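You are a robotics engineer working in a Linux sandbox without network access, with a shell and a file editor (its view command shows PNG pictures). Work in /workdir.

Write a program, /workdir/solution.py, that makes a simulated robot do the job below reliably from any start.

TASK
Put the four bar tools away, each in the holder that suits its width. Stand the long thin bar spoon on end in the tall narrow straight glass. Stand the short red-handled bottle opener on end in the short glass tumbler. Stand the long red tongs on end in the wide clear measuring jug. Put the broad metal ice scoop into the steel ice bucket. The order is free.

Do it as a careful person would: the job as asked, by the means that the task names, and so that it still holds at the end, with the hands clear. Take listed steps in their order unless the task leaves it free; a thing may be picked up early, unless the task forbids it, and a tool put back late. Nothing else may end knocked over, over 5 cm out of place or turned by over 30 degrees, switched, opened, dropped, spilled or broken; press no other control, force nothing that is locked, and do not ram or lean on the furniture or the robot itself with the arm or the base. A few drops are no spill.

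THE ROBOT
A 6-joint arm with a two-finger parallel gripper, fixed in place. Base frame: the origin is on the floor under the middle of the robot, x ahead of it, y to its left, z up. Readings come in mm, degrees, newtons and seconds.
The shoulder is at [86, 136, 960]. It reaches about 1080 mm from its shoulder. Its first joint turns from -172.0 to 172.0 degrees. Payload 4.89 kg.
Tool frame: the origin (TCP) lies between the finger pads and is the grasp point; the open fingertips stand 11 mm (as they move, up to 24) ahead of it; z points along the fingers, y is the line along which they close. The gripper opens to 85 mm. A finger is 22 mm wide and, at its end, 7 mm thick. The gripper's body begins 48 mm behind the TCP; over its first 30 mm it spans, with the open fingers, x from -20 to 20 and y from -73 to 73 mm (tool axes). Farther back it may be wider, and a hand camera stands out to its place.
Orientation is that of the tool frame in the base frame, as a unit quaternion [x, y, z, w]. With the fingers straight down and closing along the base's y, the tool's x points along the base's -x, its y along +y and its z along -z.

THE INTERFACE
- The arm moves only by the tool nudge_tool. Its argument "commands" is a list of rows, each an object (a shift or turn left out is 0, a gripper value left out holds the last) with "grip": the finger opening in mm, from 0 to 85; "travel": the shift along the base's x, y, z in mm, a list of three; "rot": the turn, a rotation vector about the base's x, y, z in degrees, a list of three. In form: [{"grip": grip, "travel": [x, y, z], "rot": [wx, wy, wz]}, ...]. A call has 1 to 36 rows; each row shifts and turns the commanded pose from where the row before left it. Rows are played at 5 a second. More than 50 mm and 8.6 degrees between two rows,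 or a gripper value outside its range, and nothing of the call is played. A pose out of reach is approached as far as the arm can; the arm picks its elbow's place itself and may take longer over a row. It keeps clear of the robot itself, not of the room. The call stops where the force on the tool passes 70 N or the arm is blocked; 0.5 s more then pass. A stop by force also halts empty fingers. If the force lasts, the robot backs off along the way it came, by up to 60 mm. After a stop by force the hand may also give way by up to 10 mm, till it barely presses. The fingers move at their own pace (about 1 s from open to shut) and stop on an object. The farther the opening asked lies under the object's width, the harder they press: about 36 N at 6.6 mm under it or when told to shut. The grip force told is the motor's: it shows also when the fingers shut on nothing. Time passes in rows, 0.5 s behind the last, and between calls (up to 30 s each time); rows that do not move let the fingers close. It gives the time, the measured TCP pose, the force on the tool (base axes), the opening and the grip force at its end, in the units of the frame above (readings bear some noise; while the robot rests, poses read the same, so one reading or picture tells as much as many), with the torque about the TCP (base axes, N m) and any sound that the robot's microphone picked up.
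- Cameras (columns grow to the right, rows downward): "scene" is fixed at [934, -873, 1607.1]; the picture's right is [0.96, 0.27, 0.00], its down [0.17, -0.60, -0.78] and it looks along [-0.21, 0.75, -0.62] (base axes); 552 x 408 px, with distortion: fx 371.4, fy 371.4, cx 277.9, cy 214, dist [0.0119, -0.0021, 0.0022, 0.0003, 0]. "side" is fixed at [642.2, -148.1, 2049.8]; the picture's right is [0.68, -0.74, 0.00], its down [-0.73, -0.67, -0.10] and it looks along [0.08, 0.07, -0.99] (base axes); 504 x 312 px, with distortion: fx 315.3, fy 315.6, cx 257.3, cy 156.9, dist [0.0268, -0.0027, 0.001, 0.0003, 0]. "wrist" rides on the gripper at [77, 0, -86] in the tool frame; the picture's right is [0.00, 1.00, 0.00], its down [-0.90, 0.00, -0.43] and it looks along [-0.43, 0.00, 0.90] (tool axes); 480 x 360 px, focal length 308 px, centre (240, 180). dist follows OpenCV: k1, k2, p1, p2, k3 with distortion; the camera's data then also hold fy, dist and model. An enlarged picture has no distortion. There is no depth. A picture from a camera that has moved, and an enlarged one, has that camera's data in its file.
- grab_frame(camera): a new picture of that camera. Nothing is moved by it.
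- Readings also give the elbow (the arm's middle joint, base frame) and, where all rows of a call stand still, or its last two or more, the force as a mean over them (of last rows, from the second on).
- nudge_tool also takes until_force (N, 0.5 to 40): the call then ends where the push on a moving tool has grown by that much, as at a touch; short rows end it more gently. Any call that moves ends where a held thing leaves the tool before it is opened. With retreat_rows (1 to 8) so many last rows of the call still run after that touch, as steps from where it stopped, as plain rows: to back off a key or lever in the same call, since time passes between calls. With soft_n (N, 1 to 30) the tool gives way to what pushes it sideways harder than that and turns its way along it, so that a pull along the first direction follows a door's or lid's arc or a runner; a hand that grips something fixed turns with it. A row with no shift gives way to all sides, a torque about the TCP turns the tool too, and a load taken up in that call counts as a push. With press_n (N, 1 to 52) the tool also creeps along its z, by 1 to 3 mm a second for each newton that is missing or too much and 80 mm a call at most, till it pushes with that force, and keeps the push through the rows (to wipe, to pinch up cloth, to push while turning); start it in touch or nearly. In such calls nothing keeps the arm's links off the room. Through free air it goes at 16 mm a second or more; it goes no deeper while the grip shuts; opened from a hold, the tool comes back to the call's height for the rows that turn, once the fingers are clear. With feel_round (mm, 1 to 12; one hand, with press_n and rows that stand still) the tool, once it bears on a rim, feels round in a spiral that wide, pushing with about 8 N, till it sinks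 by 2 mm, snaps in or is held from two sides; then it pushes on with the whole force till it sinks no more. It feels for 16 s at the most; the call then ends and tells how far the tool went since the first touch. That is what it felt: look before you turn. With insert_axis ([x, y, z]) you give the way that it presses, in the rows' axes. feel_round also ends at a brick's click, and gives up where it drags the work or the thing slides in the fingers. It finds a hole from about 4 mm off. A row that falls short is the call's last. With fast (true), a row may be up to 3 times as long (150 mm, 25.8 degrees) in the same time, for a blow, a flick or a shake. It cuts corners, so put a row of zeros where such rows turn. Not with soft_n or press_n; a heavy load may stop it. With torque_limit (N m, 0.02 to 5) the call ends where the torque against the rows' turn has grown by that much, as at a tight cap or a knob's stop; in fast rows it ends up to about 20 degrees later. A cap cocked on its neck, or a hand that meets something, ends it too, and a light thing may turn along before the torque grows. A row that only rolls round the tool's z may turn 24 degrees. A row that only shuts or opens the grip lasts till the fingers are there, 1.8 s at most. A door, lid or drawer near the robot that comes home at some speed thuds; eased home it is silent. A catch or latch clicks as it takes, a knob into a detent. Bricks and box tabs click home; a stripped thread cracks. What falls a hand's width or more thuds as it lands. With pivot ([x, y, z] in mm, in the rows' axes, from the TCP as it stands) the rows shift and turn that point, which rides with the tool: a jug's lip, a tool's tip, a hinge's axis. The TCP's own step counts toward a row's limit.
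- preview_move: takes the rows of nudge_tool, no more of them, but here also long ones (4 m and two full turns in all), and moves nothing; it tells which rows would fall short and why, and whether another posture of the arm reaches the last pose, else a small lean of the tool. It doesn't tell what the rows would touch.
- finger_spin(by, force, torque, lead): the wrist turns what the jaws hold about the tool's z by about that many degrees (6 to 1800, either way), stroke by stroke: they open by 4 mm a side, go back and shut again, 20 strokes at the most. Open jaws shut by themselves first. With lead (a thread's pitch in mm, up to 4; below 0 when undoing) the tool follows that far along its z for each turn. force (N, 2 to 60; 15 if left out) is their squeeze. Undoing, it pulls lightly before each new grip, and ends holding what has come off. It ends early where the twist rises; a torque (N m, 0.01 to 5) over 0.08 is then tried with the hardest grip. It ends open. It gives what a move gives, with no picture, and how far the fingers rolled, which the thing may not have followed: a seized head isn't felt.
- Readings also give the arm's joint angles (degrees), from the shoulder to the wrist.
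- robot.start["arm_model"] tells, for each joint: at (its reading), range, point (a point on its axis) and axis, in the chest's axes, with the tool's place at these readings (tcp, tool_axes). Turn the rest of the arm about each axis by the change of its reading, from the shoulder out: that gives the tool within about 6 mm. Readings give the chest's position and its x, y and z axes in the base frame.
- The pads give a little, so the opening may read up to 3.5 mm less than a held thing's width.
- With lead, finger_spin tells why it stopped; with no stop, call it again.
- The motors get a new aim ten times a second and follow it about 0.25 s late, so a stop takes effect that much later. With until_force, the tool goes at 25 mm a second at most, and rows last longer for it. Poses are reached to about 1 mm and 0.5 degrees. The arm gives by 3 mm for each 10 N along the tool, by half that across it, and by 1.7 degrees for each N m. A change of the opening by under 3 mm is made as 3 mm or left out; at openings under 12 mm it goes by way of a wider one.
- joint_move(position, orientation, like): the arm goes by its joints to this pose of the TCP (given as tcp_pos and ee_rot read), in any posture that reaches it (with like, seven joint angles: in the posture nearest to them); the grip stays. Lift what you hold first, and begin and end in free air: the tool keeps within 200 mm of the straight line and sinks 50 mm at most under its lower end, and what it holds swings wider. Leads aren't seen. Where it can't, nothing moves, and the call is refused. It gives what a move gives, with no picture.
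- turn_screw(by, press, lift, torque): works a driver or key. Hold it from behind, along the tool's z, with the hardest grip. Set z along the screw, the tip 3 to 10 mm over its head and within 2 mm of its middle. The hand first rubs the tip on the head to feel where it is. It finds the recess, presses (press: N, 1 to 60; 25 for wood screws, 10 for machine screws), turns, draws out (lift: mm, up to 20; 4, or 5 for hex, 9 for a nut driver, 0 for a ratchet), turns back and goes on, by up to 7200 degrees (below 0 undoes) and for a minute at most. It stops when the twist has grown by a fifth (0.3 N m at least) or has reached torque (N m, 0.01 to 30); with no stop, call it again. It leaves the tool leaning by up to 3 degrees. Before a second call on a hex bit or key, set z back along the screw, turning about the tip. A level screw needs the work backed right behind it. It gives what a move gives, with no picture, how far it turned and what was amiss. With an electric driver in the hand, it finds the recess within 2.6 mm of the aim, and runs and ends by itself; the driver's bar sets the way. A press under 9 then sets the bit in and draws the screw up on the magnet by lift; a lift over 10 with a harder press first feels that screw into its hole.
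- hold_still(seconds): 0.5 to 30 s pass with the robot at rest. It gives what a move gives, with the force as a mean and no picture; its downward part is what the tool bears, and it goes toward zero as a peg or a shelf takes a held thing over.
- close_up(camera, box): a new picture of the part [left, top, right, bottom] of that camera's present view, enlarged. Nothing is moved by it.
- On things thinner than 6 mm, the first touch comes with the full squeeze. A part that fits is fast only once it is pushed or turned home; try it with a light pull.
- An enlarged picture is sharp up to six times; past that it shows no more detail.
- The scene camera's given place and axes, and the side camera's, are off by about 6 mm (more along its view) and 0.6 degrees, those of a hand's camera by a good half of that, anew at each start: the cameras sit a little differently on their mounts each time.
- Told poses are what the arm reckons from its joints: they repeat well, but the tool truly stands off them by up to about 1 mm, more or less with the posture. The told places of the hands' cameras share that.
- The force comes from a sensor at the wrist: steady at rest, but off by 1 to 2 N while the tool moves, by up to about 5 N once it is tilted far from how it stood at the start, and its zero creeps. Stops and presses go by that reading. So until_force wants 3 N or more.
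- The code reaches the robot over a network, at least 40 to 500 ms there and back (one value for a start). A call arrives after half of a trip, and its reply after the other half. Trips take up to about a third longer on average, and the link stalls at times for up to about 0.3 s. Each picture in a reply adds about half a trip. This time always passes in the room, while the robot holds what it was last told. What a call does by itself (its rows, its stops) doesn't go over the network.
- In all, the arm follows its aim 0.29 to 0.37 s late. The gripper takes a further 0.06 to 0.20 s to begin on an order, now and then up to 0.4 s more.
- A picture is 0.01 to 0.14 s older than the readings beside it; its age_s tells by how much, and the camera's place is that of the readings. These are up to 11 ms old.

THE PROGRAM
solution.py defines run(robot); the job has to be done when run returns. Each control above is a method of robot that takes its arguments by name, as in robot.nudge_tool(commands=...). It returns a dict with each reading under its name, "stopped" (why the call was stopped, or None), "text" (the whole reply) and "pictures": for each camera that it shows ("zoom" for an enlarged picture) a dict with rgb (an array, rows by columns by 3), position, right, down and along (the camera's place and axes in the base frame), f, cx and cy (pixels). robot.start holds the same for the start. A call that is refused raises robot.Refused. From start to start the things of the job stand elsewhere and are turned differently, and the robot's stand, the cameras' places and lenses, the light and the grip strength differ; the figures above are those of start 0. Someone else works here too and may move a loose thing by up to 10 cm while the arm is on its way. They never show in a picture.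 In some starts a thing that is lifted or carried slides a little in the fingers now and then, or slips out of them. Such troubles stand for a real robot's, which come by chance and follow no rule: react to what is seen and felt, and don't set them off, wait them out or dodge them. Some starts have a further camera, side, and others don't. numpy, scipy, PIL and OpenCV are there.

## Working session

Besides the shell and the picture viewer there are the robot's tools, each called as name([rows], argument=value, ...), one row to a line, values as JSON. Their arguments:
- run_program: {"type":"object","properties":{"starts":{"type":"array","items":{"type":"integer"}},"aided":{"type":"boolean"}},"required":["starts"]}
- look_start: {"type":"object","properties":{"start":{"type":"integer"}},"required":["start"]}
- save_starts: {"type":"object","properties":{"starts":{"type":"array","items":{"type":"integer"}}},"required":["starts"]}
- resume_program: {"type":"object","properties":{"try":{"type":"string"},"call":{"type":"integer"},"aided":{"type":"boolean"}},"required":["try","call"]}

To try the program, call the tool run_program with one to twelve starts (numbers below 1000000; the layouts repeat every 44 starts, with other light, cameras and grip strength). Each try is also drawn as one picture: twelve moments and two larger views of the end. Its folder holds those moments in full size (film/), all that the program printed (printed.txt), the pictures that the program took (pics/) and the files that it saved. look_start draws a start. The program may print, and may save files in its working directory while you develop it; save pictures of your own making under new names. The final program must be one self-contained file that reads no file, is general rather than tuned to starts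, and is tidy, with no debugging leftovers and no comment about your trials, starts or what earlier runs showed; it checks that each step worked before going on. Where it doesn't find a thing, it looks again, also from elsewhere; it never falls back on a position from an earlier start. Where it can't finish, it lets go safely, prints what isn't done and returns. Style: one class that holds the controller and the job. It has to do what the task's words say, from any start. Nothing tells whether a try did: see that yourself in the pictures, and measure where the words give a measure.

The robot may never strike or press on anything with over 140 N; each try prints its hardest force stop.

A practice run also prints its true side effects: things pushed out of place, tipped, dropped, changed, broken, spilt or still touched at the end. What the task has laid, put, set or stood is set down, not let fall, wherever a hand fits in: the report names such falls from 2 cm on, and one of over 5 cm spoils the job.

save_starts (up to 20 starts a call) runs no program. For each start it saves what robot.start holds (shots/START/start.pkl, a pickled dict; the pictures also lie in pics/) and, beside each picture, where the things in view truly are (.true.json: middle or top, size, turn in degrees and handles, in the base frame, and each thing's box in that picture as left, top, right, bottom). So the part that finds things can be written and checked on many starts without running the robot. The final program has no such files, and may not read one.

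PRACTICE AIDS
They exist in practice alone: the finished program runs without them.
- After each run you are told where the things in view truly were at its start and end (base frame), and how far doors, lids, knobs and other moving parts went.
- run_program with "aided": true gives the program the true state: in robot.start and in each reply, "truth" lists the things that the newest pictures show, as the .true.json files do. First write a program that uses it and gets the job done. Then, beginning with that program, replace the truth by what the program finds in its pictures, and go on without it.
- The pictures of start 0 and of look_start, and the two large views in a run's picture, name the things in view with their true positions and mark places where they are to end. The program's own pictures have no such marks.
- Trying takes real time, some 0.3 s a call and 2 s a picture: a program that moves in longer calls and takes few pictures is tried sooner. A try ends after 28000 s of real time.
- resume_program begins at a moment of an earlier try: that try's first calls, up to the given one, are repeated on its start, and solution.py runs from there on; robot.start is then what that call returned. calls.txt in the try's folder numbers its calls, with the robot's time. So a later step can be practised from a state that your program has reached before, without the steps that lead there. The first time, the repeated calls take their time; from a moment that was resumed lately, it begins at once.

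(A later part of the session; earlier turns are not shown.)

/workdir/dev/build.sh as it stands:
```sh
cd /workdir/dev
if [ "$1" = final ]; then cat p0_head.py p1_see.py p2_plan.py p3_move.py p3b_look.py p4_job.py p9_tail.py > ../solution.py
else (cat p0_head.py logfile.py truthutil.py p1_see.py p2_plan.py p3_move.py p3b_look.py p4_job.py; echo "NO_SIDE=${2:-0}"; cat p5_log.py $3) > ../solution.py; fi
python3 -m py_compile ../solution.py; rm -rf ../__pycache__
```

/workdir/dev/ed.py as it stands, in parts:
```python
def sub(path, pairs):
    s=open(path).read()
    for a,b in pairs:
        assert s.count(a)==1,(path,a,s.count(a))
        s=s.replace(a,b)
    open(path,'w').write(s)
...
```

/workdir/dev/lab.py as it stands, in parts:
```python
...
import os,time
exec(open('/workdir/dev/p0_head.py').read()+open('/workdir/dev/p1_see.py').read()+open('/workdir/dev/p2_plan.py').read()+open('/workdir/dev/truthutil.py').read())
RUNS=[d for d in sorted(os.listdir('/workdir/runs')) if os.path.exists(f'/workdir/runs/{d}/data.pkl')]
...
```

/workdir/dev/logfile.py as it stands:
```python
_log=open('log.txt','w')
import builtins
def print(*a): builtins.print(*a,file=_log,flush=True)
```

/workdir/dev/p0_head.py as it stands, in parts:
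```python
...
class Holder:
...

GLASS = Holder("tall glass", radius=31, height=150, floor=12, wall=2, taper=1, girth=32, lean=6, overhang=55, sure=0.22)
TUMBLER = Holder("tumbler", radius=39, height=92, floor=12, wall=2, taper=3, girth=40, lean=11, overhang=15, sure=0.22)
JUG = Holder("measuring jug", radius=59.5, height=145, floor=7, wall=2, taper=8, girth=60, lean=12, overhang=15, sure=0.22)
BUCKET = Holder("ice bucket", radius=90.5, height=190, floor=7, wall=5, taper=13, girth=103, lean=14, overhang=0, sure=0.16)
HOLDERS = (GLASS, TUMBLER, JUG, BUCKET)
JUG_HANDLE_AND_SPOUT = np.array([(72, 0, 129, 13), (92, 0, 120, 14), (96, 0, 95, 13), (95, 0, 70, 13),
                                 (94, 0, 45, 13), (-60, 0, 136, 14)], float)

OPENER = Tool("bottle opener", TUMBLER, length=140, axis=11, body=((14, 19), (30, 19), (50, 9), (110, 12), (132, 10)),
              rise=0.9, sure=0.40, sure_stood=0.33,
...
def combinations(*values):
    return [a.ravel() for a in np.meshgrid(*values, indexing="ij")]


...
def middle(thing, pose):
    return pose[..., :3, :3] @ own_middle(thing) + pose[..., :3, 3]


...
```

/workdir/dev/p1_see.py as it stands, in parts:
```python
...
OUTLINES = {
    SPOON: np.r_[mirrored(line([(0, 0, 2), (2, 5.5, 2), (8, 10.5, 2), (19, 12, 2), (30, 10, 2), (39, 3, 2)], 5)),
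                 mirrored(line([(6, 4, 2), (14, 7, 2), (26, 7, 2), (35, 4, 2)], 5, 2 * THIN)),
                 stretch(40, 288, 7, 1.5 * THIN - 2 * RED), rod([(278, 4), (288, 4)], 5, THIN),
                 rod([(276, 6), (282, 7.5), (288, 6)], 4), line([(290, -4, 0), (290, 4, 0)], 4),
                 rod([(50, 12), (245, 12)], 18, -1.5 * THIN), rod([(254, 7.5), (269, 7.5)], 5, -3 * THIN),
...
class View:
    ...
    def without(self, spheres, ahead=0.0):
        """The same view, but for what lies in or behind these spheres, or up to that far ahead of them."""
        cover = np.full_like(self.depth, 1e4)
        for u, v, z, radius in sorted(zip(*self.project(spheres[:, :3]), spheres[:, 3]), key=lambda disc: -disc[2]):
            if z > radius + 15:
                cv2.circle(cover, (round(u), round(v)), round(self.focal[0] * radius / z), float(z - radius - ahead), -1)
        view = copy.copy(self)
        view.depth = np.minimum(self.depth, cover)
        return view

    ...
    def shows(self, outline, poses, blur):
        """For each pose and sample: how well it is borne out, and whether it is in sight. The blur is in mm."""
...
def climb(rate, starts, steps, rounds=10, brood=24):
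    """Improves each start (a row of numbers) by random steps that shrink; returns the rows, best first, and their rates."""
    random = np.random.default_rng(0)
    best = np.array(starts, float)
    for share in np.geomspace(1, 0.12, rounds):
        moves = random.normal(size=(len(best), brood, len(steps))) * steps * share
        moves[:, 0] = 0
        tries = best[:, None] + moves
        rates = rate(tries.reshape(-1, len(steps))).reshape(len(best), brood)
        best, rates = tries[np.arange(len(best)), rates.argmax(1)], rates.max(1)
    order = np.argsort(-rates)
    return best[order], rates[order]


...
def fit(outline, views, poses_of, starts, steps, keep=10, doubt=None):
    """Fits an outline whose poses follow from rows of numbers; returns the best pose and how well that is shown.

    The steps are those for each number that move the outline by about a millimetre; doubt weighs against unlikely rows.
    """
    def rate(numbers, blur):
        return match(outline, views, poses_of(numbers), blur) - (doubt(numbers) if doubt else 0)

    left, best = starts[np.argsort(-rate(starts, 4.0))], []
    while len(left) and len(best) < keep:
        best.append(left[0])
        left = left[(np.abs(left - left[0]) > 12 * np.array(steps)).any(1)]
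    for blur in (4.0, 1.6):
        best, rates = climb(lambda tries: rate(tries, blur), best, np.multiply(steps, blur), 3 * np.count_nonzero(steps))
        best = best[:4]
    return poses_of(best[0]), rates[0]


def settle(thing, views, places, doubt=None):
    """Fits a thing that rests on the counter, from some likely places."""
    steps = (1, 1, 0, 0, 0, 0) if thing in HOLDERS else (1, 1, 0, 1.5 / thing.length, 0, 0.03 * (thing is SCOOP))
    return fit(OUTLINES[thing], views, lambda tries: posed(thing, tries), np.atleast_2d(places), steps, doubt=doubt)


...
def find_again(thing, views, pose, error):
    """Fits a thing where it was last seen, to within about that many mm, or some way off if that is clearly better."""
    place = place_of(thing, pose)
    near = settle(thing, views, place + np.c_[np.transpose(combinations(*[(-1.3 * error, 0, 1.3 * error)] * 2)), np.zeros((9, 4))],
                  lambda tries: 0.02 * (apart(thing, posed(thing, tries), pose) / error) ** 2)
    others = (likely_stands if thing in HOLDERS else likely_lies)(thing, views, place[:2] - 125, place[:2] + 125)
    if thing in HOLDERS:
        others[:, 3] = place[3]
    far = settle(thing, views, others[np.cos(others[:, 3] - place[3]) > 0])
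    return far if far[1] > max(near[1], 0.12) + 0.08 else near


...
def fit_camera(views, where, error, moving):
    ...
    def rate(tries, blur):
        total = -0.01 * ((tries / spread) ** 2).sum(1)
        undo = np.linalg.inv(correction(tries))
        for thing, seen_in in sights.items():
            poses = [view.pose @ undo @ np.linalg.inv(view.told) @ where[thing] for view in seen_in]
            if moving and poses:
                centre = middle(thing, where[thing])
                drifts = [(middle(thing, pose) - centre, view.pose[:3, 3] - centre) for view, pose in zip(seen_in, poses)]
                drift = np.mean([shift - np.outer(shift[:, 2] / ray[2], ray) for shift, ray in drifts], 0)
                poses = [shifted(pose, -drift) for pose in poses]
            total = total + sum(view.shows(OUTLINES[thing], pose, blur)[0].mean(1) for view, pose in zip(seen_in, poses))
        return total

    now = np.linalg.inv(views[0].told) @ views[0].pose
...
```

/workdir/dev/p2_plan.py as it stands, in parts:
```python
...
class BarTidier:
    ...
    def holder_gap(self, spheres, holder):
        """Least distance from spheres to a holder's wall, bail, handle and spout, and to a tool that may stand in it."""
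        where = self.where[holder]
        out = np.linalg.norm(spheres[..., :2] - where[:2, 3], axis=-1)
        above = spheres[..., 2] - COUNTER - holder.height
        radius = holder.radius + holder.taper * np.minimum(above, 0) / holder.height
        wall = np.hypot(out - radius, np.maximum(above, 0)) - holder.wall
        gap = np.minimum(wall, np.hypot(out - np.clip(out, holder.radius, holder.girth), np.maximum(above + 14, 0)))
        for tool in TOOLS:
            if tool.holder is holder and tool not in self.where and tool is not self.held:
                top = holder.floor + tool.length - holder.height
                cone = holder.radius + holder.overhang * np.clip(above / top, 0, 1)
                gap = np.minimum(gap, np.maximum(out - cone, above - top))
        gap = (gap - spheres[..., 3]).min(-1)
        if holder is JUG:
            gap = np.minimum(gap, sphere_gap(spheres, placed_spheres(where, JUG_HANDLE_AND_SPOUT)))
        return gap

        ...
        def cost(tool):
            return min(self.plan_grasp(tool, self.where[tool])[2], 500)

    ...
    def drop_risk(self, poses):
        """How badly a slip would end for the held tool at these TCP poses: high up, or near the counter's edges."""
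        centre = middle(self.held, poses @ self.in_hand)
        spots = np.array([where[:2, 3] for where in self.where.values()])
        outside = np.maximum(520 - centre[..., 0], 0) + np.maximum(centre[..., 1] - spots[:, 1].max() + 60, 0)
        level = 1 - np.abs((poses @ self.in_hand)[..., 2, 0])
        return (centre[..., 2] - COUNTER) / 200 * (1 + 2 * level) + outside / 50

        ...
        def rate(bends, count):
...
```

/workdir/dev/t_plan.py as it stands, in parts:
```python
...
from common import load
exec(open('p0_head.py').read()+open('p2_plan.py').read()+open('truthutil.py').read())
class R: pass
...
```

```bash
cd /workdir; sed -n 830,1250p solution.py
```

```text
                    total = cost[k] + min(self.plan_stand(tool, grip, np.linalg.inv(hands[k]) @ where)[2], 100)
                    if total < best[2]:
                        best = grip, hands[k], total
        return best

    def plan_parking(self):
        """A TCP pose that lays the held tool on a free spot among the things, and the cost of going on from there."""
        tool, usual = self.held, self.held.grips[0]
        spots = np.array([middle(thing, where)[:2] for thing, where in [*self.where.items(), (tool, self.taken_from)]])
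        x, y = (self.random.dirichlet(np.r_[np.full(len(spots) - 1, 0.25), 1.5], 600) @ spots).T
        flat = posed(tool, resting(tool, x, y, self.random.uniform(-np.pi, np.pi, len(x))))
        wheres = flat @ np.linalg.inv(levelled(tool, self.taken_from)) @ self.taken_from
        hands = wheres @ np.linalg.inv(self.in_hand)
        room = self.things_gap(placed_spheres(wheres, tool_spheres(tool, True)))
        cost = np.where(room > 20, self.grasp_strain(tool, self.grip, hands) + 300 / np.clip(room, 20, 60), np.inf)
        onward = np.min([self.grasp_strain(tool, usual, flat @ grasp) for grasp in self.grasps(tool, usual)[0][:2]], 0)
        best = np.argsort(cost + np.minimum(onward, 100))[:4]
        onward = [self.plan_grasp(tool, wheres[k])[2] if np.isfinite(cost[k]) else np.inf for k in best]
        k = best[np.argmin(cost[best] + np.minimum(onward, 500))]
        return (hands[k] if np.isfinite(cost[k]) else None), min(onward)

    def plan_look(self, holder):
        """A TCP pose from which the hand camera looks into a holder: steeply where its wall hides what is in it."""
        mount = np.linalg.inv(self.pose_in(self.robot.start)) @ View(self.robot.start["pictures"]["wrist"]).told
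        side, tilt, roll, distance = combinations(np.radians(np.arange(0, 360, 30)), np.radians((3, 12, 22, 35)),
                                                  np.radians(np.arange(0, 360, 30)), (320, 400))
        rotation = turn(2, side) @ turn(1, tilt) @ turn(2, roll) @ FINGERS_DOWN
        target = self.where[holder][:3, 3] + 0.7 * holder.height * UP
        poses = rigid(rotation, target - distance[:, None] * rotation[:, :, 2]) @ np.linalg.inv(mount)
        cost = self.strain(poses, self.clearance(poses, self.opening) - 15, self.opening) + distance / 20
        cost += (90 if holder is BUCKET else -30) * tilt + self.random.uniform(0, 8, len(poses))
        cost += 5 * np.abs(self.joints(poses)[0] - self.joints(self.pose)[0]).sum(1)
        if np.isinf(cost.min()):
            raise Setback(f"there is no room to look into the {holder.name}")
        return poses[cost.argmin()]

    def next_tool(self, tools):
        """The tool to put away next: the first one, unless another order is clearly easier."""
        def cost(tool):
            return min(self.plan_grasp(tool, self.where[tool])[2], 500)

        totals = []
        for tool in tools:
            own, lying = cost(tool), self.where.pop(tool)
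            totals.append(own * (2 if own == 500 else 1) + sum(cost(t) for t in tools if t is not tool) + 6 * len(totals))
            self.where[tool] = lying
        return tools[np.argmin(totals)]

    def coordinates(self, pose):
        """A pose as position, tilt vector and heading; straight lines in these keep the last joint in its range."""
        z = pose[:3, 2]
        tilt = np.array([z[1], -z[0], 0.0]) / np.sinc(np.arccos(np.clip(-z[2], -1, 1)) / np.pi)
        level = Rotation.from_rotvec(-tilt).as_matrix() @ pose[:3, :3] @ FINGERS_DOWN
        q = self.joints(pose)[0]
        heading = q[0] - q[5] + wrapped(np.arctan2(level[1, 0], level[0, 0]) - q[0] + q[5])
        return np.r_[pose[:3, 3], tilt[:2], heading]

    @staticmethod
    def poses_at(c):
        tilts = np.concatenate([c[..., 3:5], 0 * c[..., 5:]], -1).reshape(-1, 3)
        tilt = Rotation.from_rotvec(tilts).as_matrix().reshape(c.shape[:-1] + (3, 3))
        return rigid(tilt @ turn(2, c[..., 5]) @ FINGERS_DOWN, c[..., :3])

    def drop_risk(self, poses):
        """How badly a slip would end for the held tool at these TCP poses: high up, or near the counter's edges."""
        centre = middle(self.held, poses @ self.in_hand)
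        spots = np.array([where[:2, 3] for where in self.where.values()])
        outside = np.maximum(520 - centre[..., 0], 0) + np.maximum(centre[..., 1] - spots[:, 1].max() + 60, 0)
        level = 1 - np.abs((poses @ self.in_hand)[..., 2, 0])
        return (centre[..., 2] - COUNTER) / 200 * (1 + 2 * level) + outside / 50

    def route(self, goal):
        """Poses along a clear way to the goal, a row apart; the way is a curve bent by a random search."""
        start, end = self.coordinates(self.pose), self.coordinates(goal)
        load = (self.held, self.in_hand) if self.held else None
        ends = self.clearance(np.array([self.pose, goal]), self.opening, load) - 3

        def curves(bends, count):
            s = np.linspace(0, 1, count)[:, None]
            weights = np.c_[4 * s * (1 - s) ** 3, 6 * s ** 2 * (1 - s) ** 2, 4 * s ** 3 * (1 - s)]
            c = start + s * (end - start) + weights @ bends
            d = np.diff(c, axis=-2, prepend=c[..., :1, :])
            return c, np.maximum(np.linalg.norm(d[..., :3], axis=-1) / 40, np.linalg.norm(d[..., 3:], axis=-1) / 0.125)

        def rate(bends, count):
            c, steps = curves(bends, count)
            done, poses = np.cumsum(steps, -1), self.poses_at(c)
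            wanted = np.minimum(ends[0] + 8 * done, ends[1] + 8 * (done[..., -1:] - done))
            room = self.clearance(poses, self.opening, load)
            whirl = np.abs(np.diff(self.joints(poses)[0], axis=-2)).max(-1) / (steps[..., 1:] + 0.01)
            fault = np.maximum(np.minimum(wanted, 12) - room, 0).mean(-1) + np.maximum(whirl.max(-1) - 0.3, 0)
            cost = done[..., -1] + 2 * np.maximum(np.minimum(wanted, 45) - room, 0).max(-1).clip(0, 60)
            return cost + ((self.drop_risk(poses) * steps).sum(-1) if load else 0) + 100 * fault + 50 * (fault > 0), fault

        size = min(curves(np.zeros((3, 6)), 2)[1].sum() / 10, 1.0)
        for rise in (100, 250, 400):
            mean = np.tile([-0.2 * rise, 0, rise, 0, 0, 0], (3, 1)) * size
            spread = np.tile([rise, rise, rise, 0.4, 0.4, 0.3 * abs(end - start)[5] + 0.1], (3, 1)) * size
            best = np.array([0 * mean, mean])
            for _ in range(6):
                bends = np.concatenate([best, mean + spread * self.random.normal(size=(50, 3, 6))])
                best = bends[np.argsort(rate(bends, 30)[0])[:8]]
                mean, spread = best.mean(0), 0.4 * spread + 0.6 * best.std(0)
            cost, fault = rate(best, 100)
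            if fault[cost.argmin()] < 0.03:
                c, steps = curves(best[cost.argmin()], 200)
                done = np.cumsum(steps)
                pace = np.ones(int(done[-1]) + 3)
                pace[[0, 1, -2, -1]] = 0.35, 0.7, 0.7, 0.35
                marks = np.cumsum(pace) / pace.sum() * done[-1]
                return self.poses_at(np.stack([np.interp(marks, done, column) for column in c.T], 1))
        raise Setback("no clear way for the arm")


    # ---------------------------------------------------------------- moving

    def nudge(self, rows, **options):
        """Plays rows; returns why they stopped early, or None. A tool that leaves the fingers is a setback."""
        self.reading = self.robot.nudge_tool(commands=rows, **options)
        if self.held and self.reading["grip_width"] < self.grip.held[0]:
            raise Setback(f"the {self.part_with().name} slipped out of the fingers")
        return self.reading["stopped"]

    def part_with(self):
        """Notes that the held tool leaves the fingers here, and returns it."""
        tool, self.held = self.held, None
        pose = self.pose @ self.in_hand
        self.left_at[tool] = middle(tool, pose)[:2]
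        if self.tip_in_holder(tool, pose):
            self.stood.add(tool)
        return tool

    def tip_in_holder(self, tool, pose):
        """Whether a tool at that pose has its tip in or over its holder."""
        return np.linalg.norm(pose[:2, 3] - self.where[tool.holder][:2, 3]) < tool.holder.radius

    def follow(self, poses, **options):
        """Goes through poses that lie a row apart; returns why the arm stopped early, or None."""
        for first in range(0, len(poses), 36):
            way = np.concatenate([[self.pose], poses[first:first + 36]])
            turns = Rotation.from_matrix(way[1:, :3, :3] @ np.swapaxes(way[:-1, :3, :3], 1, 2))
            rows = [{"travel": shift.tolist(), "rot": rot.tolist()}
                    for shift, rot in zip(np.diff(way[:, :3, 3], axis=0), turns.as_rotvec(degrees=True))]
            stopped = self.nudge(rows, **options)
            if stopped:
                return stopped
        return None

    def slide(self, goal, step=25.0, **options):
        """Goes straight to a nearby pose."""
        start, end = self.coordinates(self.pose), self.coordinates(goal)
        count = int(max(np.linalg.norm((end - start)[:3]) / step, np.linalg.norm((end - start)[3:]) / 0.1)) + 1
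        return self.follow(self.poses_at(np.linspace(start, end, count + 1)[1:]), **options)

    def travel(self, goal):
        stopped = self.follow(self.route(goal))
        if stopped or np.linalg.norm(self.pose[:3, 3] - goal[:3, 3]) > 6:
            raise Setback(f"the arm did not arrive ({stopped})")

    def set_opening(self, opening):
        self.nudge([{"grip": float(opening)}, {}, {}])
        self.opening = opening

    # ---------------------------------------------------------------- looking

    def look(self, camera, around=None):
        """A new view, enlarged to show these spheres if any are given. What the robot itself hides is left out."""
        correction = self.corrections.get(camera, np.eye(4))
        if around is None:
            picture = self.robot.grab_frame(camera=camera)["pictures"][camera]
        else:
            box = View(self.robot.start["pictures"][camera], correction).box(around)
            picture = self.robot.close_up(camera=camera, box=box)["pictures"]["zoom"]
        hand = placed_spheres(self.pose, hand_spheres(self.reading["grip_width"]))
        own = hand[:10] if camera == "wrist" else np.r_[hand, self.arm_spheres(self.joints(self.pose)[0])]
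        return View(picture, correction).without(own)

    def fixed_cameras(self):
        return [camera for camera in ("scene", "side") if camera in self.robot.start["pictures"]]

    def without_tools(self, views, but=None):
        """The views without the tools that are known to lie there."""
        spheres = [placed_spheres(where, tool_spheres(thing, True)) for thing, where in self.where.items()
                   if thing in TOOLS and thing is not but]
        return [view.without(np.concatenate(spheres)) for view in views] if spheres else views

    def without_rim(self, views, holder):
        return [view.without(placed_spheres(self.where[holder], rim_spheres(holder)), 400) for view in views]

    def sweep(self):
        """Views of the whole counter by camera; the hand camera's are from somewhat other places each time."""
        self.set_opening(85.0)
        views = {"wrist": []}
        stray = self.random.uniform(-6, 6)
        x, y = combinations((350, 1080), (-750, 520))
        for reach, height, tilt, bearings in SURVEY:
            for bearing in np.radians(np.add(bearings, stray)):
                self.travel(rigid(turn(2, bearing) @ turn(1, -np.radians(tilt)) @ FINGERS_DOWN,
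                                  np.r_[self.base[:2], height] + turn(2, bearing) @ (reach, 0, 0)))
                views["wrist"].append(self.look("wrist"))
                for camera in self.fixed_cameras():
                    if camera not in views:
                        views[camera] = [self.look(camera, np.c_[x, y, 0 * x + COUNTER + 50, 0 * x + 50])]
        return views

    def calibrate(self, views):
        """Finds how each camera truly sits, from the things on the counter."""
        hand_views = views["wrist"]
        found = {thing: find(thing, hand_views, *AREA) for thing in HOLDERS + TOOLS}
        where = {thing: pose for thing, (pose, seen) in found.items() if seen > thing.sure}
        if len(where) < 4:
            raise Setback("too few things are seen on the counter")
        for _ in range(2):
            self.corrections["wrist"] = fit_camera(hand_views, where, 3.0, True)
            where = {thing: settle(thing, hand_views, place_of(thing, pose))[0] for thing, pose in where.items()}
        for camera in self.fixed_cameras():
            self.corrections[camera] = fit_camera(views[camera], where, 6.0, False)

    def find_holder(self, holder, views):
        pose, seen = find_again(holder, views, self.where[holder], 6) if holder in self.where else (None, 0)
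        if seen < holder.sure:
            pose, seen = find(holder, views, *AREA)
        if seen > holder.sure:
            self.where[holder] = turned_to_handle(views, pose) if holder is JUG else pose

    def is_standing(self, tool, views):
        """Whether the tool is seen in its holder: in these views if the holder is clear, or else in a closer look."""
        def seen_in(some):
            foot = self.where[tool.holder][:3, 3]
            return find_leaning(tool, self.without_rim(some, tool.holder), foot)[1] > tool.sure_stood

        if tool.holder not in self.where:
            return False
        if tool.holder is not BUCKET and seen_in(views):
            return True
        self.travel(self.plan_look(tool.holder))
        return seen_in([self.look("wrist")])

    def find_lying(self, tool, views):
        """A tool's pose on the counter and its match. Near where it left the fingers, it may have tumbled."""
        views = self.without_tools(views)
        flat = find(tool, views, *AREA)
        if tool in self.left_at:
            pose, seen = find_tumbled(tool, views, self.left_at[tool] - 280, self.left_at[tool] + 280)
        elif flat[1] < tool.sure:
            pose, seen = find_tumbled(tool, views, *AREA)
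        else:
            return flat
        return (pose, seen - 0.03) if seen > flat[1] + 0.06 else flat

    def find_tool(self, tool, views):
        """Notes where a tool lies, if it does; True if it is seen in its holder instead."""
        expected = tool in self.stood
        if expected and self.is_standing(tool, views):
            return True
        pose, seen = self.find_lying(tool, views)
        if seen < tool.sure + 0.08 * expected:
            return not expected and self.is_standing(tool, views)
        if tool.holder in self.where and self.tip_in_holder(tool, pose):
            return True
        self.where[tool] = pose
        return False

    def survey(self):
        """Looks over the whole counter and notes where things are; returns the tools that stand in their holders."""
        views = self.sweep()
        if not self.corrections:
            self.calibrate(views)
        for holder in HOLDERS:
            self.find_holder(holder, views["wrist"])
        self.where = {holder: self.where[holder] for holder in HOLDERS if holder in self.where}
        return [tool for tool in (TONGS, SCOOP, OPENER, SPOON) if self.find_tool(tool, views["wrist"])]

    def confirm(self, tool, error):
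        """Looks from close by at a tool that is known to about that many mm; it is a setback if it is not there."""
        was = self.where[tool]
        views = [self.look("wrist"), self.look("scene", np.r_[middle(tool, was), tool.length / 2 + 110][None])]
        self.where[tool], seen = find_again(tool, self.without_tools(views, tool), was, error)
        if seen < 0.08 or apart(tool, was, self.where[tool]) > error + 10:
            raise Setback(f"the {tool.name} is not where it was seen")

    def watch_held_tool(self):
        """Notes whether the held tool's holder has been moved; returns the tool's pose in the TCP's frame, as now seen."""
        tool, holder = self.held, self.held.holder
        body = placed_spheres(self.pose @ self.in_hand, tool_spheres(tool)) + (0, 0, 0, 30)
        around = np.r_[body, [np.r_[middle(holder, self.where[holder]), holder.radius + 125]]]
        views = [self.look(camera, around) for camera in self.fixed_cameras()]
        pose, seen = find_again(holder, views, self.where[holder], 6)
        if seen > holder.sure and apart(holder, pose, self.where[holder]) > 10:
            self.where[holder] = turned_to_handle(views, pose) if holder is JUG else pose
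        pose, seen = find_held(tool, self.without_rim(views[:1], holder), self.pose, self.in_hand)
        return np.linalg.inv(self.pose) @ pose if seen > 0.13 else self.in_hand

    # ---------------------------------------------------------------- the job

    def land(self, tool, grip, grasp):
        """Lowers the open fingers round a tool until they feel the counter, then gives them room to close."""
        growth = fingertip_depth(grasp, np.mean(grip.held)) - fingertip_depth(grasp, grip.opening)
        touch = shifted(grasp, -growth * UP)
        if not self.slide(self.approach(touch, 10), 5.0, until_force=5.0):
            self.slide(shifted(touch, -8 * UP), 1.0, until_force=4.0)
        if self.pose[2, 3] - touch[2, 3] > 3:
            raise Setback(f"the fingers met something over the {tool.name}")
        if tool is not SPOON:
            self.slide(shifted(self.pose, (growth + (0 if grip.lean else 3)) * UP))

    def pick(self, tool):
        planned = levelled(tool, self.where[tool])
        grip, grasp, _ = self.plan_grasp(tool, self.where[tool])
        if grasp is None:
            raise Setback(f"there is no room to take the {tool.name}")
        self.set_opening(grip.opening)
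        self.travel(self.approach(grasp, APPROACH))
        self.confirm(tool, 10)
        self.land(tool, grip, levelled(tool, self.where[tool]) @ np.linalg.inv(planned) @ grasp)
        self.confirm(tool, 5)
        self.set_opening(0.0)
        self.opening = self.reading["grip_width"]
        if not grip.held[0] <= self.opening <= grip.held[1]:
            self.set_opening(grip.opening)
            raise Setback(f"the fingers missed the {tool.name}")
        self.held, self.grip, self.taken_from = tool, grip, self.where.pop(tool)
        self.in_hand = gripped(np.linalg.inv(self.pose) @ self.taken_from)
        self.stood.discard(tool)
        self.slide(shifted(self.pose, LIFT * UP), 10.0)

    def lay_down(self, hand):
        """Lays the held tool on the counter with the TCP at about this pose."""
        self.travel(shifted(hand, LIFT * UP))
        self.slide(shifted(hand, -15 * UP), 2.0, until_force=3.0)
        spreading = fingertip_depth(hand, self.grip.opening) - fingertip_depth(hand, self.opening)
        self.slide(shifted(self.pose, (max(spreading, 0) + 1) * UP))
        self.where[self.part_with()] = hand @ self.in_hand
        self.set_opening(self.grip.opening)
        self.slide(self.approach(self.pose, APPROACH), 10.0)

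    def line_up(self):
        """Brings the held tool's tip over the middle of its holder, by sight; returns the TCP's pose for letting go."""
        hover, final, cost = self.plan_stand(self.held, self.grip, self.in_hand)
        for tolerance in (6, 12, 16, 16):
            if cost == np.inf:
                break
            self.travel(hover)
            self.in_hand = self.watch_held_tool()
            hover, final, cost = self.plan_stand(self.held, self.grip, self.in_hand, hover)
            if cost < np.inf and apart(self.held, self.pose @ self.in_hand, hover @ self.in_hand) < tolerance:
                self.slide(hover, 10.0)
                return final
        raise Setback(f"the {self.held.name} cannot be lined up with the {self.held.holder.name}")

    def lower(self, final):
        """Lowers the held tool until it feels its holder's floor; True if it then is seen to stand inside."""
        stopped = (self.slide(shifted(final, 14 * UP), 5.0, until_force=4.0)
                   or self.slide(shifted(final, -20 * UP), 1.5, until_force=3.0))
        if not stopped or self.pose[2, 3] - final[2, 3] > 20:
            return False
        return self.tip_in_holder(self.held, self.pose @ self.watch_held_tool())

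    def stand(self):
        tool = self.held
        for _ in range(3):
            final = self.line_up()
            hover = self.pose
            if self.lower(final):
                self.let_go()
                around = np.r_[middle(tool.holder, self.where[tool.holder]) + 50 * UP, tool.length / 2 + 70][None]
                if not self.is_standing(tool, [self.look("wrist"), self.look("scene", around)]):
                    raise Setback(f"the {tool.name} is not seen in the {tool.holder.name}")
                return
            self.slide(hover, 10.0)
        raise Setback(f"the {tool.name} does not go into the {tool.holder.name}")

    def let_go(self):
        """Leaves the held tool in its holder."""
        tool = self.part_with()
        self.set_opening(self.grip.opening)
        self.slide(self.withdrawn(self.pose, tool, self.in_hand, RETREAT), 10.0)

    def put_away(self, tool):
        """Takes a tool and stands it; where the grasp at hand does not suit that, the tool is first laid afresh."""
        for regrasps_left in (2, 1, 0):
            self.pick(tool)
            cost = self.plan_stand(tool, self.grip, self.in_hand)[2]
            parking, onward = self.plan_parking() if regrasps_left and cost > 45 else (None, np.inf)
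            if parking is None or onward + 10 >= cost:
                return self.stand()
            self.lay_down(parking)

    def get_clear(self):
        """Lays down what is held, and takes the hand up from the counter."""
        if self.held:
            parking, _ = self.plan_parking()
            self.lay_down(self.taken_from @ np.linalg.inv(self.in_hand) if parking is None else parking)
        if self.pose[2, 3] < COUNTER + APPROACH:
            self.slide(self.approach(self.pose, COUNTER + APPROACH - self.pose[2, 3]), 10.0)

    def run(self):
        done, fruitless = [], 0
        for rounds_left in range(19, -1, -1):
            try:
                self.get_clear()
                done = self.survey()
                ready = [tool for tool in TOOLS if tool in self.where and tool.holder in self.where]
                fruitless += not ready
                if len(done) == len(TOOLS) or fruitless == 3 or not rounds_left:
                    break
                while ready:
                    tool = self.next_tool([tool for tool in ready if self.attempts[tool] < 4] or ready)
                    self.attempts[tool] += 1
                    self.put_away(tool)
                    ready.remove(tool)
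            except (Setback, self.robot.Refused) as setback:
                print(f"Setback: {setback}.")
        for tool in TOOLS:
            if tool not in done:
                print(f"Not done: the {tool.name} is not seen in the {tool.holder.name}.")


def run(robot):
    BarTidier(robot).run()
```

```bash
cd /workdir/dev; cat > /tmp/tidy.py <<'EOF'
import sys; sys.path.insert(0,'/workdir/dev')
from ed import sub
sub('p0_head.py',[
('''GLASS = Holder("tall glass", radius=31, height=150, floor=12, wall=2, taper=1, girth=32, lean=6, overhang=55, sure=0.22)
TUMBLER = Holder("tumbler", radius=39, height=92, floor=12, wall=2, taper=3, girth=40, lean=11, overhang=15, sure=0.22)
JUG = Holder("measuring jug", radius=59.5, height=145, floor=7, wall=2, taper=8, girth=60, lean=12, overhang=15, sure=0.22)
BUCKET = Holder("ice bucket", radius=90.5, height=190, floor=7, wall=5, taper=13, girth=103, lean=14, overhang=0, sure=0.16)
''','''GLASS = Holder("tall glass", radius=31, height=150, floor=12, wall=2, taper=1, girth=32,
               lean=6, overhang=55, sure=0.22)
TUMBLER = Holder("tumbler", radius=39, height=92, floor=12, wall=2, taper=3, girth=40,
                 lean=11, overhang=15, sure=0.22)
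JUG = Holder("measuring jug", radius=59.5, height=145, floor=7, wall=2, taper=8, girth=60,
             lean=12, overhang=15, sure=0.22)
BUCKET = Holder("ice bucket", radius=90.5, height=190, floor=7, wall=5, taper=13, girth=103,
                lean=14, overhang=0, sure=0.16)
''')])
sub('p1_see.py',[
('''                cv2.circle(cover, (round(u), round(v)), round(self.focal[0] * radius / z), float(z - radius - ahead), -1)
''','''                size = round(self.focal[0] * radius / z)
                cv2.circle(cover, (round(u), round(v)), size, float(z - radius - ahead), -1)
'''),
('''    """Improves each start (a row of numbers) by random steps that shrink; returns the rows, best first, and their rates."""
''','''    """Improves rows of numbers by random steps that shrink; returns the rows, best first, and their rates."""
'''),
('''        best, rates = climb(lambda tries: rate(tries, blur), best, np.multiply(steps, blur), 3 * np.count_nonzero(steps))
''','''        rounds = 3 * np.count_nonzero(steps)
        best, rates = climb(lambda tries: rate(tries, blur), best, np.multiply(steps, blur), rounds)
'''),
('''    near = settle(thing, views, place + np.c_[np.transpose(combinations(*[(-1.3 * error, 0, 1.3 * error)] * 2)), np.zeros((9, 4))],
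''','''    x, y = combinations(*[(-1.3 * error, 0, 1.3 * error)] * 2)
    near = settle(thing, views, place + np.c_[x, y, np.zeros((len(x), 4))],
'''),
('''                drifts = [(middle(thing, pose) - centre, view.pose[:3, 3] - centre) for view, pose in zip(seen_in, poses)]
                drift = np.mean([shift - np.outer(shift[:, 2] / ray[2], ray) for shift, ray in drifts], 0)
''','''                shifts = [middle(thing, pose) - centre for pose in poses]
                rays = [view.pose[:3, 3] - centre for view in seen_in]
                drift = np.mean([shift - np.outer(shift[:, 2] / ray[2], ray) for shift, ray in zip(shifts, rays)], 0)
'''),
('''            total = total + sum(view.shows(OUTLINES[thing], pose, blur)[0].mean(1) for view, pose in zip(seen_in, poses))
''','''            total = total + sum(view.shows(OUTLINES[thing], pose, blur)[0].mean(1)
                                for view, pose in zip(seen_in, poses))
''')])
sub('p2_plan.py',[
('''        """Least distance from spheres to a holder's wall, bail, handle and spout, and to a tool that may stand in it."""
''','''        """Least distance from spheres to a holder's wall, bail, handle and spout, and to a tool standing in it."""
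'''),
('''            totals.append(own * (2 if own == 500 else 1) + sum(cost(t) for t in tools if t is not tool) + 6 * len(totals))
''','''            others = sum(cost(other) for other in tools if other is not tool)
            totals.append(own * (2 if own == 500 else 1) + others + 6 * len(totals))
'''),
('''            return cost + ((self.drop_risk(poses) * steps).sum(-1) if load else 0) + 100 * fault + 50 * (fault > 0), fault
''','''            risk = (self.drop_risk(poses) * steps).sum(-1) if load else 0
            return cost + risk + 100 * fault + 50 * (fault > 0), fault
''')])
sub('p3b_look.py',[
('''        """Notes whether the held tool's holder has been moved; returns the tool's pose in the TCP's frame, as now seen."""
''','''        """Notes whether the held tool's holder has been moved; returns the tool's pose in the TCP's frame, as seen."""
''')])
EOF
python3 /tmp/tidy.py
for f in p0_head.py p1_see.py p2_plan.py p3_move.py p3b_look.py p4_job.py p9_tail.py; do echo "== $f"; head -3 $f | cut -c1-60 | cat -A | cut -c1-70; echo ..; tail -3 $f | cut -c1-60| cat -A | cut -c1-70; done; awk 'length>120 {print FILENAME": "FNR": "length}' p[0-4]*.py
```

```text
== p0_head.py
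"""Puts four bar tools away, each on end in its own holder.$
$
Lengths are in mm and angles in radians unless a name says o$
..
    square = (a * a).sum(-1)[..., None] + (b * b).sum(-1)[..$
    return (np.sqrt(np.maximum(square, 0)) - some[..., 3:] -$
$
== p1_see.py
$
$
# An outline is a table with a row for each sample: its plac$
..
    for view in views:$
        view.pose = view.told @ correction(best[0])$
    return correction(best[0])$
== p2_plan.py
$
class Setback(Exception):$
    """A step did not work out; the job looks again and retr$
..
                return self.poses_at(np.stack([np.interp(mar$
        raise Setback("no clear way for the arm")$
$
== p3_move.py
$
    # ------------------------------------------------------$
$
..
    def set_opening(self, opening):$
        self.nudge([{"grip": float(opening)}, {}, {}])$
        self.opening = opening$
== p3b_look.py
$
    # ------------------------------------------------------$
$
..
            self.where[holder] = turned_to_handle(views, pos$
        pose, seen = find_held(tool, self.without_rim(views[$
        return np.linalg.inv(self.pose) @ pose if seen > 0.1$
== p4_job.py
$
    # ------------------------------------------------------$
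$
..
        for tool in TOOLS:$
            if tool not in done:$
                print(f"Not done: the {tool.name} is not see$
== p9_tail.py
$
$
def run(robot):$
..
$
def run(robot):$
    BarTidier(robot).run()$
```

```bash
cd /workdir/dev; python3 - <<'EOF'
for f,pre in (('p0_head.py',None),('p2_plan.py','\n\n')):
    s=open(f).read()
    s=s.rstrip('\n')+'\n'
    if pre: s=pre+s.lstrip('\n')
    open(f,'w').write(s)
EOF
sh build.sh final; cd ..; python3 - <<'EOF'
import ast,re
src=open('solution.py').read()
t=ast.parse(src)
defs=[]
for n in ast.walk(t):
    if isinstance(n,(ast.FunctionDef,ast.ClassDef)): defs.append(n.name)
for n in t.body:
    if isinstance(n,ast.Assign):
        for tg in n.targets:
            for m in ast.walk(tg):
                if isinstance(m,ast.Name): defs.append(m.id)
for d in set(defs):
    if len(re.findall(r'\b'+d+r'\b',src))<2: print('unused',d)
# unused locals
for fn in ast.walk(t):
    if isinstance(fn,ast.FunctionDef):
        st={m.id for m in ast.walk(fn) if isinstance(m,ast.Name) and isinstance(m.ctx,ast.Store)}|{a.arg for a in fn.args.args}
        ld={m.id for m in ast.walk(fn) if isinstance(m,ast.Name) and isinstance(m.ctx,ast.Load)}
        u=st-ld-{'_','self'}
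        if u: print(fn.name,u)
print('triple blank', len(re.findall(r'\n\n\n\n',src)), max(map(len,src.splitlines())), len(src.splitlines()))
EOF
grep -n "#" solution.py | cut -c1-140 | head -70; rm -rf __pycache__; cp solution.py dev/final_v1.py
```

```text
triple blank 0 120 1259
13:COUNTER = 850.0     # height of the counter's top
14:APPROACH = 100.0    # how far from a grasp the hand stops for a look
15:LIFT = 45.0         # how far a tool is lifted before it is carried
16:HOVER = 30.0        # how far over the rim a tool's tip stops for a look
17:RETREAT = 105.0     # how far the hand draws back from a tool that it has stood
18:SAG = 0.17          # the slope by which a carried tool may come to hang down between the fingers
19:AREA = (290.0, -900.0), (1130.0, 580.0)     # corners of the part of the counter that is searched
22:# Rows of places from which the hand camera surveys the counter: reach, height, outward tilt and bearings in degrees.
30:    radius: float       # of the rim's middle
32:    floor: float        # height of the inner floor
33:    wall: float         # half the thickness of the rim
34:    taper: float        # by how much the foot is narrower than the rim
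35:    girth: float        # outer radius just under the rim
36:    lean: float         # degrees from upright at which its tool is let go
37:    overhang: float     # how far that tool may come to lean out over the rim
38:    sure: float         # the match from which it counts as seen
44:    places: tuple       # distances from the tip, the best first
45:    slants: tuple       # slants of the hand towards the tip in degrees, the best first
46:    opening: float      # finger opening that passes the tool there
47:    held: tuple         # least and greatest finger opening while it is held there
48:    lean: float = 0     # how many degrees the hand may lean to either side
49:    cost: float = 0     # above zero for grips that are meant for cramped places only
57:    axis: float         # height of its axis as it lies
58:    body: tuple         # (distance from the tip, radius) pairs that enclose it
59:    rise: float         # slope at which the hand draws back from it
60:    sure: float         # the match from which it counts as seen lying
61:    sure_stood: float   # the match from which it counts as seen in its holder
225:# An outline is a table with a row for each sample: its place (3), the way it runs (3), how far to the side it is
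226:# seen, and its weights (3) for an edge, for red colour and for a thin part. A weight below zero: none belongs there.
624:        self.where = {}         # the pose of each holder and of each lying tool, as last seen
625:        self.left_at = {}       # for a tool that has been held, where it last left the fingers
626:        self.stood = set()      # the tools that left the fingers in or over their holders
628:        self.held = None        # the tool between the fingers
629:        self.grip = None        # the grip that it is held by
630:        self.in_hand = None     # its pose in the TCP's frame
631:        self.taken_from = None  # the pose in which it lay
633:        self.corrections = {}   # for each camera, from its told pose to its true one
637:    # ---------------------------------------------------------------- the arm
695:    # ---------------------------------------------------------------- clearance
758:    # ---------------------------------------------------------------- planning
954:    # ---------------------------------------------------------------- moving
1003:    # ---------------------------------------------------------------- looking
1133:    # ---------------------------------------------------------------- the job
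```

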